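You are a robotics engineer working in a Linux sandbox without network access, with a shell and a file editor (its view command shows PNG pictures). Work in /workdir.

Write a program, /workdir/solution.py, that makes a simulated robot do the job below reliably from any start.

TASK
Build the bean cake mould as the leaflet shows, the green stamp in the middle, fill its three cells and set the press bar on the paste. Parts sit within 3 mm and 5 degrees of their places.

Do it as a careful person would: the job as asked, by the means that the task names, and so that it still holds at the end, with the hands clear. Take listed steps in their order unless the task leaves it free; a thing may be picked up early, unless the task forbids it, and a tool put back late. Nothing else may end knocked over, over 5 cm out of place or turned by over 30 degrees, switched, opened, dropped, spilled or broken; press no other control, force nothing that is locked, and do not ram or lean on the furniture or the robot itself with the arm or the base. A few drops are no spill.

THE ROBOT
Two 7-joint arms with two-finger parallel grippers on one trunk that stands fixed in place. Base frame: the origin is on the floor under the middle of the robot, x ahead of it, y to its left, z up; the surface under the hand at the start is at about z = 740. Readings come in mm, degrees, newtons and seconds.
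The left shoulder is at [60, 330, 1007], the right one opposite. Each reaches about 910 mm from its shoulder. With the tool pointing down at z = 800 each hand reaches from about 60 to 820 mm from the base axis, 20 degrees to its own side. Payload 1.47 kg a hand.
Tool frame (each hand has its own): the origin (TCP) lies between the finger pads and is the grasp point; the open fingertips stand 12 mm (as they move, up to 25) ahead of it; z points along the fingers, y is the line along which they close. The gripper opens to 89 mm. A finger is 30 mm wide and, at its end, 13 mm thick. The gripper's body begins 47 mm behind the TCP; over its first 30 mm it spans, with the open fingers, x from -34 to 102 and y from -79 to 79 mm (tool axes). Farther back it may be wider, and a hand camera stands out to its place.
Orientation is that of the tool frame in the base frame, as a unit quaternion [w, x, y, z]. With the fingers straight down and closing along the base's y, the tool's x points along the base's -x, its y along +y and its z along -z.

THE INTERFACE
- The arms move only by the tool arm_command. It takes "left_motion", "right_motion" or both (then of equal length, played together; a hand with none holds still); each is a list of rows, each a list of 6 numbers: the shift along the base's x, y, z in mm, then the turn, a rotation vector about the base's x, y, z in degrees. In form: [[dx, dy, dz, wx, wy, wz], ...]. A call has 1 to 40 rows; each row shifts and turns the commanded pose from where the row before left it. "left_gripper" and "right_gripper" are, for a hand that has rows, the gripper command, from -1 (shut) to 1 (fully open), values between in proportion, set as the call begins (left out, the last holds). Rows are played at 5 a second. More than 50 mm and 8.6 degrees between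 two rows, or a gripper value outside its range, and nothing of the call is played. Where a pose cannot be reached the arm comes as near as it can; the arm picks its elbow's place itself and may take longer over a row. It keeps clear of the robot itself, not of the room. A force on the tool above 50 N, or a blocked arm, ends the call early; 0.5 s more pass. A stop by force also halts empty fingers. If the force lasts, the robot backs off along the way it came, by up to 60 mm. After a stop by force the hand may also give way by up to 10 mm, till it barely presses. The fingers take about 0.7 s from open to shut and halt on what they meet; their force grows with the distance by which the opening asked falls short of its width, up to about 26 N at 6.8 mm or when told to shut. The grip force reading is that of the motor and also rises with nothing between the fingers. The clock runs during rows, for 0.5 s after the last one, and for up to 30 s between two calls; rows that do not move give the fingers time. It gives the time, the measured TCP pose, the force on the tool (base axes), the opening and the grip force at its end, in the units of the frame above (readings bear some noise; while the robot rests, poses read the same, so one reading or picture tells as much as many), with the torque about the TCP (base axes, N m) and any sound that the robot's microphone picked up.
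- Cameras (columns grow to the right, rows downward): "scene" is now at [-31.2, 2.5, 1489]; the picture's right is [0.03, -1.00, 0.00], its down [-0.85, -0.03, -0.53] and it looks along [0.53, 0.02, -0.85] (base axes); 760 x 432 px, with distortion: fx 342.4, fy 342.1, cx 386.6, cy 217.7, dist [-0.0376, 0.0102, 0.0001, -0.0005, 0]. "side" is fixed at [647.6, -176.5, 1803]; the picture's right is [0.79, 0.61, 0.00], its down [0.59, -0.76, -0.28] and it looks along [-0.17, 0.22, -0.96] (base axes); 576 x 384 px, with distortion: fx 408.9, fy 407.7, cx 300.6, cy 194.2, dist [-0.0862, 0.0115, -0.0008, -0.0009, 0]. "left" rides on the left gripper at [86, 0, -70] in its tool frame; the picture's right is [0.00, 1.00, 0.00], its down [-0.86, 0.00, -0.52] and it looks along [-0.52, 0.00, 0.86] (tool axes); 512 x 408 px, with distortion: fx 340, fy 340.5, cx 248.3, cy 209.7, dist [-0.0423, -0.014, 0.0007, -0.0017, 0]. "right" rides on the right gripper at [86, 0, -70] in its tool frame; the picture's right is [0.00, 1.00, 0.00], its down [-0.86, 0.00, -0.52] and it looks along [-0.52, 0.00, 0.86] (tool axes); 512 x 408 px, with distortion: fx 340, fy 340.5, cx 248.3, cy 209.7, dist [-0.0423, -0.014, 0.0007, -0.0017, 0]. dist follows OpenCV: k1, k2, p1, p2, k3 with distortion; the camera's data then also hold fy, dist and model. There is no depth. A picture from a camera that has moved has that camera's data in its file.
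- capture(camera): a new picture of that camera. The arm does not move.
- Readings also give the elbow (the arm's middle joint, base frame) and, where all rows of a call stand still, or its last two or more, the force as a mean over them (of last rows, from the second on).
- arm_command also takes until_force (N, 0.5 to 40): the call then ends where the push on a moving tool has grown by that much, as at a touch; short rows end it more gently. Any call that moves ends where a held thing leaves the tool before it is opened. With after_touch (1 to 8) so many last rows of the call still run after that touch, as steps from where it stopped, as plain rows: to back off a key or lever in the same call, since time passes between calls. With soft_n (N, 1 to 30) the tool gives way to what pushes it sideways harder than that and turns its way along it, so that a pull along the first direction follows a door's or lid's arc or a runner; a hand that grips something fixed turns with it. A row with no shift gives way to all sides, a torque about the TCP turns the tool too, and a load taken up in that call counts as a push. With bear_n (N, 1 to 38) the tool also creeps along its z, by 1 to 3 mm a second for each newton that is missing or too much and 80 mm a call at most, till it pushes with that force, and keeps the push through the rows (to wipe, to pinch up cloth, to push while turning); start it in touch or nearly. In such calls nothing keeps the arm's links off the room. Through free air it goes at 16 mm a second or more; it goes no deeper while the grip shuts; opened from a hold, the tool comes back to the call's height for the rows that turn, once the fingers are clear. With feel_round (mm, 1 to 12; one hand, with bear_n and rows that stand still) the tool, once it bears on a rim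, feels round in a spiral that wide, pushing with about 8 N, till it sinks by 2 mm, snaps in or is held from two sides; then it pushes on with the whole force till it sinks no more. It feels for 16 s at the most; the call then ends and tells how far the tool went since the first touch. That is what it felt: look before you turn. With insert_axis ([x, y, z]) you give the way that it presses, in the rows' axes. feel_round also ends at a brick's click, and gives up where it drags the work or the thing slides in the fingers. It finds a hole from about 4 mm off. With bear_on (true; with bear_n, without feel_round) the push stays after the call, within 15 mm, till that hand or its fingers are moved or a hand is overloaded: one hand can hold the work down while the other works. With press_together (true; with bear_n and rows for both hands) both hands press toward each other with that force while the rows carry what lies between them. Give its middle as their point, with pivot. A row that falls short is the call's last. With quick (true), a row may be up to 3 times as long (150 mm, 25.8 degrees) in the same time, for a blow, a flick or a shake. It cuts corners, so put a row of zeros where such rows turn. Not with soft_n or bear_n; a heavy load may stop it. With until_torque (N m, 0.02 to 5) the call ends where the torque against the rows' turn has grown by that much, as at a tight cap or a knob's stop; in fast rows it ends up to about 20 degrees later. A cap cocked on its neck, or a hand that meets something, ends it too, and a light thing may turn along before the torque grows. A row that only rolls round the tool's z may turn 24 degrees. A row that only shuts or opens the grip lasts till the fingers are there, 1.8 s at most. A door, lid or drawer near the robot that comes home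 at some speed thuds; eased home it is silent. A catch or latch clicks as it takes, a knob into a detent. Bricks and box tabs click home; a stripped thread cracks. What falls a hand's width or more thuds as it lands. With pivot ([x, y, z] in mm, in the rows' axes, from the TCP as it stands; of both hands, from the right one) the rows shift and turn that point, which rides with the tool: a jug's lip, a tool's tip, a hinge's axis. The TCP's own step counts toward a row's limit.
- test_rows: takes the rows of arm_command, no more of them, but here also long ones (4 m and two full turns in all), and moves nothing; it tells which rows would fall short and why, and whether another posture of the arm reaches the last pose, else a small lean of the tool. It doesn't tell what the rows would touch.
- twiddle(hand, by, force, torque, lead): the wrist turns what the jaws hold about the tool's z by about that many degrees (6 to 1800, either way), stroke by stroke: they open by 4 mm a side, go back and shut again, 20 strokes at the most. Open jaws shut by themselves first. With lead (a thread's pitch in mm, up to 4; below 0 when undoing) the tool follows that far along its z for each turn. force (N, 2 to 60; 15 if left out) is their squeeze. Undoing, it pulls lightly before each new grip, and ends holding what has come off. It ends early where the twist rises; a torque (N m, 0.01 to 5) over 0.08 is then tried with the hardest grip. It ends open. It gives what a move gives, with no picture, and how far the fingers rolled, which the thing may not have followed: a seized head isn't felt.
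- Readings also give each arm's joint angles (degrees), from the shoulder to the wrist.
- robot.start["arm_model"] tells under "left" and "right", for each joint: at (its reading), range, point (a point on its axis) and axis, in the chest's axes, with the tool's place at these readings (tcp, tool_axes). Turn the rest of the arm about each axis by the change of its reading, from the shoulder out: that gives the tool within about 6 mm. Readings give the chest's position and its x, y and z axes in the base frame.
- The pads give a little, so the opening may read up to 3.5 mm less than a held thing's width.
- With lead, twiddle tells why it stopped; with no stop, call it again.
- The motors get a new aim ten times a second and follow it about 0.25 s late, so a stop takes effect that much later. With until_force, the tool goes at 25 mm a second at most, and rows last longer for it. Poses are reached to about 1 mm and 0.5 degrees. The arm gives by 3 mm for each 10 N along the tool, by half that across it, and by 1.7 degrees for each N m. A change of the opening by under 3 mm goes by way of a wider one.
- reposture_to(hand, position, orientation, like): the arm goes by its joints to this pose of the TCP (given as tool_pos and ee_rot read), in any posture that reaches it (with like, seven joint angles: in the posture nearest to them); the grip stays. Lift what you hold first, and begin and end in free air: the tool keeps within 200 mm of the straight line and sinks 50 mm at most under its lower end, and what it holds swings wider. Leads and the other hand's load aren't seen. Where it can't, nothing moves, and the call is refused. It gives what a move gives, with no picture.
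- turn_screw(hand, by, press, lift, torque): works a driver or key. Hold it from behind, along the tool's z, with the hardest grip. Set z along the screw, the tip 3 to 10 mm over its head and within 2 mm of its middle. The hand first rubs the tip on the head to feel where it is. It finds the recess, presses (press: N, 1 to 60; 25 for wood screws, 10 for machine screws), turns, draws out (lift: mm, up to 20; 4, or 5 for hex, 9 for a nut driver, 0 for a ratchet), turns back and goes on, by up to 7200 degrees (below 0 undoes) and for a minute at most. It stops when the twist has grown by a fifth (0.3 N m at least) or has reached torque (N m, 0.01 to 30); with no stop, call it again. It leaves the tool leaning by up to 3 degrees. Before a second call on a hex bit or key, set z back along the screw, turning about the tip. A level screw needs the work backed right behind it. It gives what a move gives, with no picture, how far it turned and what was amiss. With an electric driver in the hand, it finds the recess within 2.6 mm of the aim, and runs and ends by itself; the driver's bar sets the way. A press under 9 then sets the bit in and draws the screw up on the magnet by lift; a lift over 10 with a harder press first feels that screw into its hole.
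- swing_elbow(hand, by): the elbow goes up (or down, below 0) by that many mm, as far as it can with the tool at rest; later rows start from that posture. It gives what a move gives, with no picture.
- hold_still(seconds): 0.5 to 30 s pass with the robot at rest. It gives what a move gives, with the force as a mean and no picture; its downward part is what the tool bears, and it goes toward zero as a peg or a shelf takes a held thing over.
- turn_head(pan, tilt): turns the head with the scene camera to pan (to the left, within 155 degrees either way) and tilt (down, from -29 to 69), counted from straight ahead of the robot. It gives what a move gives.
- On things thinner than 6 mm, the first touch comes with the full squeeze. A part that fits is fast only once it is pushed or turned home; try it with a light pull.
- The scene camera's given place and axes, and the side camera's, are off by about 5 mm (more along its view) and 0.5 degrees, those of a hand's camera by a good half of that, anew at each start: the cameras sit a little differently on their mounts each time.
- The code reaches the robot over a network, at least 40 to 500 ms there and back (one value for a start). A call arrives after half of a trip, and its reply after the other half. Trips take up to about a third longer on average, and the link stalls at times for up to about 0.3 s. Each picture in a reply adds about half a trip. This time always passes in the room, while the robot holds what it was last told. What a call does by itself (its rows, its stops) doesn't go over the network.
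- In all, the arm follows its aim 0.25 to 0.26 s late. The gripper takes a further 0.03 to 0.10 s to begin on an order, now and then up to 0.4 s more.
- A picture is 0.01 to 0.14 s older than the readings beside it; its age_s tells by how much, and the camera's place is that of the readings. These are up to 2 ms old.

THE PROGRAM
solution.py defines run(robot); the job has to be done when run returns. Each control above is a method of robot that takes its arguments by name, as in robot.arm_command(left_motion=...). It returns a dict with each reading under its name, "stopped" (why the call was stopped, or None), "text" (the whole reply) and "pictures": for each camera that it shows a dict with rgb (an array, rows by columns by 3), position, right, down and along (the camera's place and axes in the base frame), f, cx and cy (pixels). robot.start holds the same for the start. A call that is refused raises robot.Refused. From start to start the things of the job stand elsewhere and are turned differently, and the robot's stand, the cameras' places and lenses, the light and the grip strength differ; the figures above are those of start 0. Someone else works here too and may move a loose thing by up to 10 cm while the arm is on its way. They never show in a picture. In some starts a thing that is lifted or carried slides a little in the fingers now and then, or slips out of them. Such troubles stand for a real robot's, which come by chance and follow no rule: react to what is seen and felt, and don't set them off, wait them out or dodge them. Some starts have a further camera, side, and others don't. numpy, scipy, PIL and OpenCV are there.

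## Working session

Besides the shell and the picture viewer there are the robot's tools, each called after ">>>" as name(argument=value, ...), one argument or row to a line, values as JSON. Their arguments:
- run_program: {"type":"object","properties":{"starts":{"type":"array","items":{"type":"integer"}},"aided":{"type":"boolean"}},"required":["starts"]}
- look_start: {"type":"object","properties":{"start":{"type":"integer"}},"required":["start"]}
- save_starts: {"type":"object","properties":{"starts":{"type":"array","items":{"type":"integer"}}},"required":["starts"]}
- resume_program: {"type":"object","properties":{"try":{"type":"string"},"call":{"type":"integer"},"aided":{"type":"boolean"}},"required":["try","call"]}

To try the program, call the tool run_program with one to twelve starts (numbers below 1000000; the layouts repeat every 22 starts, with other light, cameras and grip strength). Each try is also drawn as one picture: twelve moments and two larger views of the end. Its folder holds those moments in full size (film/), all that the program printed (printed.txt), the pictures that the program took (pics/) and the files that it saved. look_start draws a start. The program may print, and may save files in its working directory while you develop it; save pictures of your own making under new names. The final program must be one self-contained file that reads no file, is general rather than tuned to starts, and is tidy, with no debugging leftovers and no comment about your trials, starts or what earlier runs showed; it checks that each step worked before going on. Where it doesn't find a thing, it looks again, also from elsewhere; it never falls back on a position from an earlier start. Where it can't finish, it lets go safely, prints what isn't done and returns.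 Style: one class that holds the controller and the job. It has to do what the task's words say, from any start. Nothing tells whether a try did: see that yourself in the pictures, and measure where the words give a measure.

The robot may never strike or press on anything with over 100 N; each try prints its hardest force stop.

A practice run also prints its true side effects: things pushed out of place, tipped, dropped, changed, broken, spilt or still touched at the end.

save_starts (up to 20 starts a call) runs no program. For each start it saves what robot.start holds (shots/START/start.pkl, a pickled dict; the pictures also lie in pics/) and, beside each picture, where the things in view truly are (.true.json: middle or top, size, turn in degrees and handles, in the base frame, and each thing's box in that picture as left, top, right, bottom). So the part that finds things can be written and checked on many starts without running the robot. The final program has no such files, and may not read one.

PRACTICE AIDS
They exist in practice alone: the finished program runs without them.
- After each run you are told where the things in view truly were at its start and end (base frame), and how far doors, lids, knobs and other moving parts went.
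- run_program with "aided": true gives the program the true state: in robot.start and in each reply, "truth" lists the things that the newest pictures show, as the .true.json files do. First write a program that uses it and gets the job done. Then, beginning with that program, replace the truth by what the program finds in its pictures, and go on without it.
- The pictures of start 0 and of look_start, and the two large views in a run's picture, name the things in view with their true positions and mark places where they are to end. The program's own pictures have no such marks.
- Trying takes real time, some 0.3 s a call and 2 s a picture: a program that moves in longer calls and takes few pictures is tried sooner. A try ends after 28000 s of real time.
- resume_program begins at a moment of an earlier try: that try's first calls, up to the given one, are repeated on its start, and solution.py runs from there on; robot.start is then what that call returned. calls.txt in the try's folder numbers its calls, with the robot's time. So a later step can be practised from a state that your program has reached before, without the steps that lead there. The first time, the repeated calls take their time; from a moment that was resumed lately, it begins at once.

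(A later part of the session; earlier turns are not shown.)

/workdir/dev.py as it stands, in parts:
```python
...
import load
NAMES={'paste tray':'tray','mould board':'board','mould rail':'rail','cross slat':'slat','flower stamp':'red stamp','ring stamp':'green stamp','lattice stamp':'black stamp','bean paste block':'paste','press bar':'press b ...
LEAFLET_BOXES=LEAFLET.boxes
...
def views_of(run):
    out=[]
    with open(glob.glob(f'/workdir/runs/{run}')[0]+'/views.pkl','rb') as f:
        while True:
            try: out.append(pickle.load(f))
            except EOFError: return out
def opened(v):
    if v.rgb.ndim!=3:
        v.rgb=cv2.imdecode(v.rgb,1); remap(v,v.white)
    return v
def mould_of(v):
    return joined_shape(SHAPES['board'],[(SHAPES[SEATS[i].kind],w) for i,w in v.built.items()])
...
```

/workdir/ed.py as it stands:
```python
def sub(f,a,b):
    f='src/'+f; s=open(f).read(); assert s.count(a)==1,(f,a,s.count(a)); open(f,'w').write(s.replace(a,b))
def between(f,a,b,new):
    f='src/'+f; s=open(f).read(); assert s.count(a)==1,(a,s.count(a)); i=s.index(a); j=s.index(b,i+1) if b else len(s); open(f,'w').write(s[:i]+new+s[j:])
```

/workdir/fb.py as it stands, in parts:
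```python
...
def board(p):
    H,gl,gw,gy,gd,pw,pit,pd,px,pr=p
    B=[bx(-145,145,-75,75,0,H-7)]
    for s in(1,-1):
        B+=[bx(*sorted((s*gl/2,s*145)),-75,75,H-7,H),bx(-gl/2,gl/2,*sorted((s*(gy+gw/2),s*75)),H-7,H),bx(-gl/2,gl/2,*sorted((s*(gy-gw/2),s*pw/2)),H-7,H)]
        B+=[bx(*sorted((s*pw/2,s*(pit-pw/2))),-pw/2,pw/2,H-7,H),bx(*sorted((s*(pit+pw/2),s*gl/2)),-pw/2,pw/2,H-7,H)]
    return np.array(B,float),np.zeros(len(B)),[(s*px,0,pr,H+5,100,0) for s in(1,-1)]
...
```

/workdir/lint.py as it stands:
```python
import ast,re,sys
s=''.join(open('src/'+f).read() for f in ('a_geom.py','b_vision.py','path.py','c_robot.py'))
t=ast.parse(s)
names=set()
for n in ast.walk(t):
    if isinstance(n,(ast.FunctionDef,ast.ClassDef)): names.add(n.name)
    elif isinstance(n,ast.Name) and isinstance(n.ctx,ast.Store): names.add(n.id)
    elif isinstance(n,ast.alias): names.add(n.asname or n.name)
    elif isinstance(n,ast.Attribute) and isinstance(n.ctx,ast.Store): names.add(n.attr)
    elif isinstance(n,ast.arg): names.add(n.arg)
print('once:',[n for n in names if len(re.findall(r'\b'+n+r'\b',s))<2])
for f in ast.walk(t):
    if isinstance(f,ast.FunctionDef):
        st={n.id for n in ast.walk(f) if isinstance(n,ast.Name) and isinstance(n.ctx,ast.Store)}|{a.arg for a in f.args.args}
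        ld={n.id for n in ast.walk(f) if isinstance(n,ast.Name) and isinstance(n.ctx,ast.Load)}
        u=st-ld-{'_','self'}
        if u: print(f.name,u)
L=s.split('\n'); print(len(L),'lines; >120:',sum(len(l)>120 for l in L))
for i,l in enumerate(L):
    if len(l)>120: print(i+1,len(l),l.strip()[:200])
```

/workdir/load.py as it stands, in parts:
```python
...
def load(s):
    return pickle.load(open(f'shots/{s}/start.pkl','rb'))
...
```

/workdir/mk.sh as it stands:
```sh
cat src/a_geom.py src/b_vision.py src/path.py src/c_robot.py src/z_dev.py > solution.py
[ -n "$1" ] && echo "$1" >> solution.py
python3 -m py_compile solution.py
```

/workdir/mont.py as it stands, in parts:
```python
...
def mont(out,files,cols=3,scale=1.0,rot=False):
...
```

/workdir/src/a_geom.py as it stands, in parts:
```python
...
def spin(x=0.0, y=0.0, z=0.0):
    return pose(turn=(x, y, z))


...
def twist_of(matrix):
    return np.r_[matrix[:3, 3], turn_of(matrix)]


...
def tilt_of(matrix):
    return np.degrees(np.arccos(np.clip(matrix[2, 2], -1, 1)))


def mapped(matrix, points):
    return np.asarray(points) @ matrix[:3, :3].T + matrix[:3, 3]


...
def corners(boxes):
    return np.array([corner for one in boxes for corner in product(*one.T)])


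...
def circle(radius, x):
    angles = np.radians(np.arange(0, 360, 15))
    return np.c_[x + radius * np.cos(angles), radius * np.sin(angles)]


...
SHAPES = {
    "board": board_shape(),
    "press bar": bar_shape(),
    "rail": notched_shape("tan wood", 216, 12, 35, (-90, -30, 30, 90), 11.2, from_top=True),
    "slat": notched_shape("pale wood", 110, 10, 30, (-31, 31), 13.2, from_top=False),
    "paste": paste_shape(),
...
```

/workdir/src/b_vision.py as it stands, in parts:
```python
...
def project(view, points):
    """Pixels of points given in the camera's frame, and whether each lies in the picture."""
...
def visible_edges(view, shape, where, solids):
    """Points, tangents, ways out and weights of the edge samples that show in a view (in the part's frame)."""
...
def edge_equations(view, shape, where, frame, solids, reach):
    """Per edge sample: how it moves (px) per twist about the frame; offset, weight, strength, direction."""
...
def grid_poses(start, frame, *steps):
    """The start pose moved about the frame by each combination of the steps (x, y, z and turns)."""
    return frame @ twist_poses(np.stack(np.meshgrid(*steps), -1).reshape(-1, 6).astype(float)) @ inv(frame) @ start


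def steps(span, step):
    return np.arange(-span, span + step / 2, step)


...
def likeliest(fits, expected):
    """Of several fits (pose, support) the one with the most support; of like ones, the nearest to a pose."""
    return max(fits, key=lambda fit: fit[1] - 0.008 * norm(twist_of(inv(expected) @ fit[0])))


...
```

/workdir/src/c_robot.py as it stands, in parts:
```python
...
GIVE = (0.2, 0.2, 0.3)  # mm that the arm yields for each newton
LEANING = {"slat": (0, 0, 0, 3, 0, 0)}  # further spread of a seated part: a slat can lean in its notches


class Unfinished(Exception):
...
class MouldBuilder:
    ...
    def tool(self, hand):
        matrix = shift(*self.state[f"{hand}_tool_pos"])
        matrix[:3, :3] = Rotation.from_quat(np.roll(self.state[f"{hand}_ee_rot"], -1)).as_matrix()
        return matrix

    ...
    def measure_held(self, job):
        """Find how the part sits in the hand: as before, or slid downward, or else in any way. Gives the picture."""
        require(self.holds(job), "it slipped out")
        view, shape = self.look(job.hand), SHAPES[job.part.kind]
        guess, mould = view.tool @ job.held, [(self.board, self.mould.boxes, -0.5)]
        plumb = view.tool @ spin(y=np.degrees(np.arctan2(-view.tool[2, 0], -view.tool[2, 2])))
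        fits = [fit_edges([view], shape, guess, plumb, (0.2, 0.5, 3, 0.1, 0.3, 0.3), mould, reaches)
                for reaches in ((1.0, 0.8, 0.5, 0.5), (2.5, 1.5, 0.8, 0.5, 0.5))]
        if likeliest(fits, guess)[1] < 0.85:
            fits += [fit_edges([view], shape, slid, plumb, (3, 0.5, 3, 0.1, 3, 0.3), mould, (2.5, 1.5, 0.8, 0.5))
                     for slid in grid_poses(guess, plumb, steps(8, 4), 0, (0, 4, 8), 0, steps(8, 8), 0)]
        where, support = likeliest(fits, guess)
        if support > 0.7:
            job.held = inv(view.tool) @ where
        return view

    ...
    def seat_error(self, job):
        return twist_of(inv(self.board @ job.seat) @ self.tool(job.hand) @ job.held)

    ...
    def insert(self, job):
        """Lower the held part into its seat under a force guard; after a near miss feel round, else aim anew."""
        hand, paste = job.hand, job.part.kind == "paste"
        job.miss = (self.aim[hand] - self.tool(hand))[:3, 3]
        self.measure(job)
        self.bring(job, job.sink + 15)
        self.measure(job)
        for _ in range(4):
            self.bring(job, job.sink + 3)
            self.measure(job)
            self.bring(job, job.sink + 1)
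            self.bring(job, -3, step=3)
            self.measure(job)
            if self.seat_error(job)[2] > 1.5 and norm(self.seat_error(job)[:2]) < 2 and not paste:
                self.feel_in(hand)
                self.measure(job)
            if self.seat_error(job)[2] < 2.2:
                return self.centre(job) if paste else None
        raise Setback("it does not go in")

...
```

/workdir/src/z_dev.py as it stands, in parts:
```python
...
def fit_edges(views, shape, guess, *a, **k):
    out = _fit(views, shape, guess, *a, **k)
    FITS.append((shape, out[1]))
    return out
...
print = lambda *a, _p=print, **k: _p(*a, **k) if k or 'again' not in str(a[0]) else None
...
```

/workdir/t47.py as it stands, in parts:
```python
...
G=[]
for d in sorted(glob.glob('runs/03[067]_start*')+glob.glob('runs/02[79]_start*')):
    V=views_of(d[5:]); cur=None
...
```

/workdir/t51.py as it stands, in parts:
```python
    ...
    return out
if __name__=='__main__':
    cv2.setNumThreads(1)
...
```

View /workdir/pics/m.png

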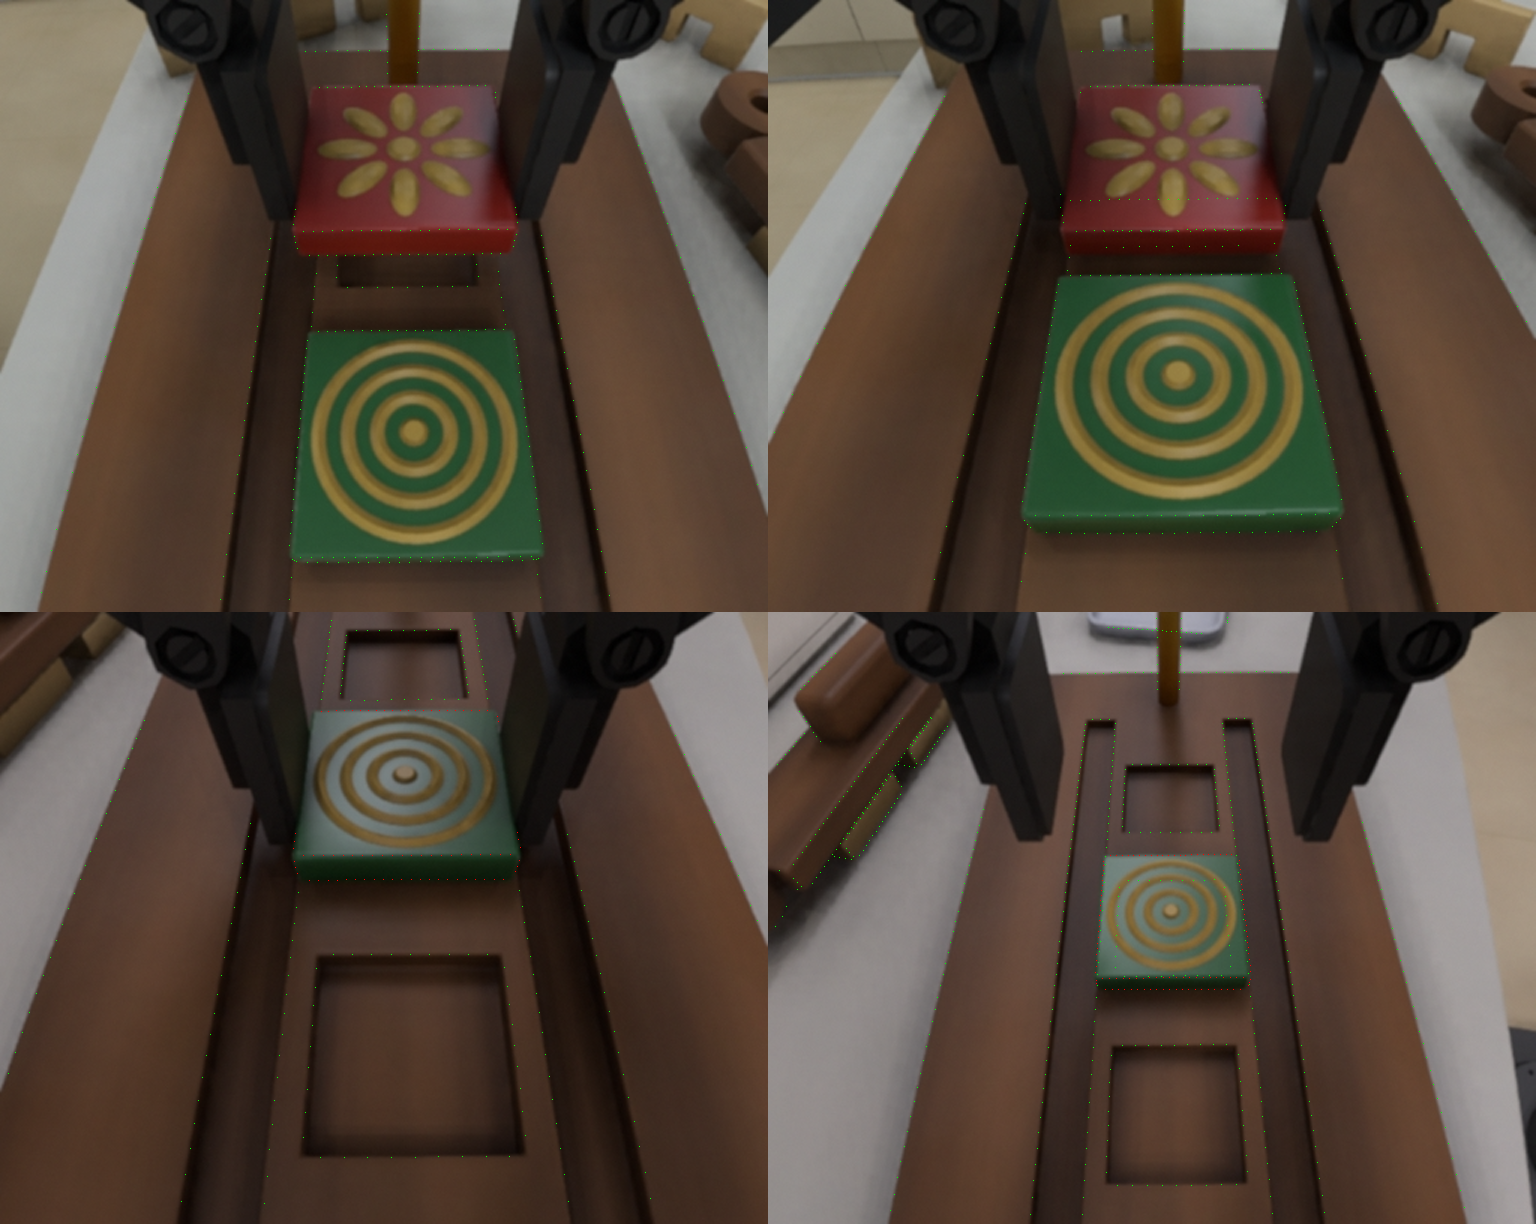

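```bash
cd /workdir; cat > t52.py <<'E'
from dev import *
def show(v,sh,w,solids,reach,crop=25):
    rows=edge_equations(v,sh,w,w,solids,reach); pts,tan,outw,wt=visible_edges(v,sh,w,v.hand+solids)
    sc=5; px=project(v,mapped(inv(v.pose)@w,pts))[0]
    lo=np.maximum(px.min(0)-crop,0).astype(int); hi=(px.max(0)+crop).astype(int)
    out=[]
    for base in (np.clip(v.rgb*1.6,0,255).astype(np.uint8)[:,:,::-1],cv2.cvtColor((v.maps[sh.colour]*200).astype(np.uint8),cv2.COLOR_GRAY2BGR)):
        im=cv2.resize(base[lo[1]:hi[1],lo[0]:hi[0]],None,fx=sc,fy=sc,interpolation=cv2.INTER_CUBIC)
        for p,r in zip(px,rows):
            ok=abs(r[6])<max(1.1,0.6*norm(r[:3])) and r[8]>5
            cv2.circle(im,tuple(((p-lo+0.5)*sc).astype(int)),3,(0,255,0) if ok else (255,255,0) if r[8]<=5 else (255,0,255),-1)
        out.append(cv2.resize(im[::-1,::-1],(700,600)))
    return out
if __name__=='__main__':
    ims=[]
    V=views_of('044_start1048'); v=opened(V[28]); sh=SHAPES['red stamp']; g=v.tool@v.job['held']; mould=[(v.board,mould_of(v).boxes,-0.5)]
    for r in ((1.0, 0.8, 0.5, 0.5), (2.5, 1.5, 0.8, 0.5, 0.5)):
        w,s=fit_edges([v],sh,g,v.tool,(0.2, 0.5, 3, 0.1, 0.3, 0.3),mould,r); print(s,twist_of(inv(g)@w))
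    ims+=show(v,sh,w,mould,0.5)
    V=views_of('044_start1040'); v=opened(V[22]); sh=SHAPES['green stamp']; g=v.board@v.job['seat']; mould=[(v.board,mould_of(v).boxes,0.5)]
    w,s=fit_edges([v],sh,g,g,(2,2,.1,.1,.1,2),mould,(2.5,1.5,.8,.5)); print(s,twist_of(inv(g)@w))
    ims+=show(v,sh,w,mould,0.5)
    mont('pics/m.png',ims,2)
E
python3 t52.py
```

```text
0.800387274121049 [ 0.01  0.03  0.14  0.   -0.26  0.  ]
0.8004313410614522 [ 0.03  0.03  0.13  0.   -0.27  0.  ]
0.5218549154524834 [ 0.64  0.24 -0.09  0.01 -0.1   0.1 ]
```

View /workdir/pics/m.png

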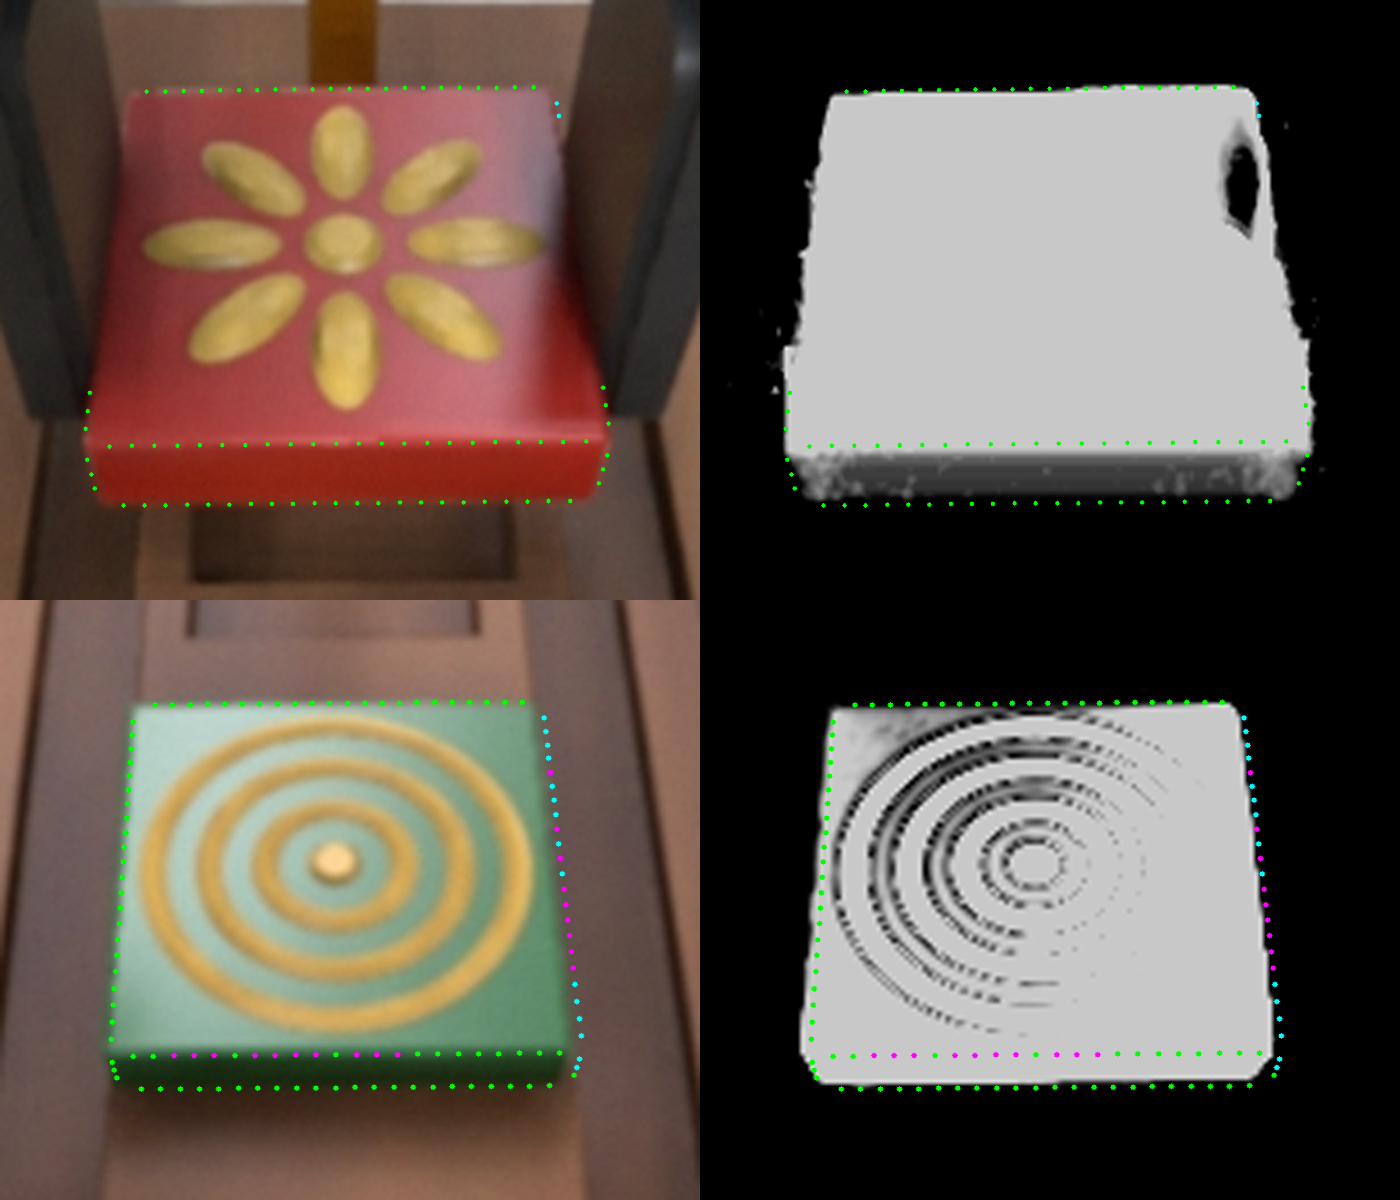

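```bash
cd /workdir; sed -i "s#runs/03\[067\]_start\*')+glob.glob('runs/02\[79\]_start\*')#runs/03[067]_start*')+glob.glob('runs/02[79]_start*')+glob.glob('runs/04[4-9]_start*')#" t47.py; python3 t47.py >/dev/null; cat > t53.py <<'E'
from dev import *
from multiprocessing import Pool
G=[g for g in pickle.load(open('t47.pkl','rb')) if g['idx'] and '1022' not in g['run'] and not (g['cant'] and g['kind']=='paste' and g['run']<'04')]
def one(run):
    V=views_of(run); out=[]
    for g in G:
        if g['run']!=run: continue
        sh=SHAPES[g['kind']]; held=g['held']; mid=corners(sh.boxes).min(0)/2+corners(sh.boxes).max(0)/2
        for i,true,tilt in list(zip(g['idx'],g['true'],g['tilt']))[:4]:
            view=opened(V[i]); mould=[(view.board,mould_of(view).boxes,-0.5)]
            guess=view.tool@held; plumb = view.tool @ spin(y=np.degrees(np.arctan2(-view.tool[2, 0], -view.tool[2, 2])))
            a=likeliest([fit_edges([view], sh, guess, plumb, (0.2, 0.5, 3, 0.1, 0.3, 0.3), mould, reaches) for reaches in ((1.0, 0.8, 0.5, 0.5), (2.5, 1.5, 0.8, 0.5, 0.5))],guess)
            best=a
            if a[1]<0.85:
                fits=[fit_edges([view], sh, slid, plumb, (3, 0.5, 3, 0.1, 3, 0.3), mould, (2.5, 1.5, 0.8, 0.5)) for slid in grid_poses(guess, plumb, steps(8, 4), 0, (0, 4, 8), 0, steps(8, 8), 0)]
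                b=likeliest(fits,guess); best=likeliest([a,b],guess)
                e=lambda w: np.r_[plumb[:3,:3].T@(mapped(w,mid)-true)-(0,0,0.6),tilt_of(w)-tilt[0]]
                out.append((run,i,g['kind'],a[1],b[1],e(a[0]),e(b[0]),twist_of(inv(plumb)@b[0]@inv(guess)@plumb),best is b))
                if norm(e(best[0]))>5 and norm(e(a[0]))<3: best=a
            if best[1]>0.7: held=inv(view.tool)@best[0]
            V[i]=None
    return out
if __name__=='__main__':
    cv2.setNumThreads(1)
    with Pool(2) as p: R=sum(p.map(one,sorted({g['run'] for g in G}),1),[])
    pickle.dump(R,open('t53.pkl','wb')); np.set_printoptions(precision=1)
    print(len(R))
    for r in sorted(R,key=lambda r:r[4]-r[3]):
        if norm(r[5])>2.2 or norm(r[6])>2.2: print(r[0][:3],r[0][-4:],r[1],r[2][:5],'%.2f %.2f'%r[3:5],'tight',r[5][[0,2,3]],'loose',r[6][[0,2,3]],'move',r[7][[0,2,4]],r[8])
E
time OMP_NUM_THREADS=1 OPENBLAS_NUM_THREADS=1 python3 t53.py
```

```text
92
044 1040 134 press 0.83 0.94 tight [0.5 0.9 0.5] loose [0.3 2.5 1.6] move [-1.4  2.2  1.7] True
044 1048 28 red s 0.80 0.91 tight [ 0.8 -0.4  0.4] loose [-2.7 -0.9  8.5] move [-7.  -0.5  8.6] True
037 1040 169 press 0.55 0.79 tight [-0.6  1.1  0.3] loose [-0.4 -0.4  3.4] move [-1.4 -1.5  3.4] True
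036 1025 72 slat 0.60 0.98 tight [ 1.1  1.6 -9.7] loose [ 0.  -2.1 -2. ] move [ 2.6  8.1 -8. ] True
036 1026 21 green 0.56 0.99 tight [ 0.1 -7.8  0.2] loose [0.6 0.1 0.3] move [0.3 5.  0.3] True
027 rt75 104 paste 0.55 0.98 tight [ 0.1 -4.   0.3] loose [0.3 0.1 0.5] move [0.1 2.4 0.6] True
037 1041 70 slat 0.53 0.98 tight [-1.2  1.7  0.3] loose [-0.4  1.4  1.2] move [ 1.3  1.1 -1. ] True
036 1026 30 red s 0.50 0.99 tight [-0.1 -4.5 -1.1] loose [ 0.5  0.5 -0.3] move [ 0.8  4.1 -1.6] True
044 1053 27 red s 0.46 0.99 tight [ 0.6 -5.8  0.1] loose [0.7 0.2 0.5] move [-0.2  5.7  0.5] True
037 1045 76 slat 0.38 0.99 tight [-1.1  2.  -0.8] loose [-0.1  1.2  1. ] move [ 1.9  0.8 -1.7] True
037 1045 67 slat 0.38 0.98 tight [-1.8  0.8  0.3] loose [-0.4  0.7  0.9] move [ 1.8  0.9 -0.6] True
030 1015 67 slat 0.38 0.98 tight [-1.7  0.8  0.2] loose [-0.7  0.2  1.5] move [ 1.6  0.4 -1.3] True
044 1052 105 slat 0.38 0.98 tight [-0.2  0.2 -4.5] loose [ 0.5 -0.7 -1.2] move [ 2.3  4.3 -3.5] True
036 1031 73 slat 0.38 0.98 tight [-1.2 -1.5 -0.7] loose [-0.1 -2.  -0.2] move [ 1.6  1.7 -1.1] True
044 1050 72 slat 0.38 0.98 tight [-1.9  2.1  0.2] loose [-0.5  1.9  0.9] move [ 1.9  1.6 -1.1] True
036 1034 76 slat 0.38 0.98 tight [-2.3 -0.4  0.7] loose [-1.2 -0.3  1.1] move [ 1.3  0.2 -0.5] True
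037 1036 74 slat 0.37 0.98 tight [-0.6  2.  -0.6] loose [ 0.7  1.7 -0.7] move [ 1.5  1.8 -0.5] True
030 1013 100 slat 0.37 0.98 tight [-1.   0.8 -2.6] loose [-0.4  0.7 -1.3] move [ 1.6  2.4 -1.8] True
real	6m9.858s
user	11m30.229s
sys	0m10.618s
```

```bash
cd /workdir; python3 - <<'E'
from ed import *
sub('c_robot.py','if likeliest(fits, guess)[1] < 0.85:','if likeliest(fits, guess)[1] < 0.72:')
sub('c_robot.py','if self.seat_error(job)[2] < 2.2:','if self.seat_error(job)[2] < HEIGHT_DOUBT.get(job.part.kind, 2.2):')
sub('c_robot.py','can lean in its notches\n','can lean in its notches\nHEIGHT_DOUBT = {"slat": 4.0}  # a held slat shows only its top, so its height is less sure than that of other parts\n')
E
sh mk.sh; python3 lint.py
```

```text
once: ['__init__']
1703 lines; >120: 0
```

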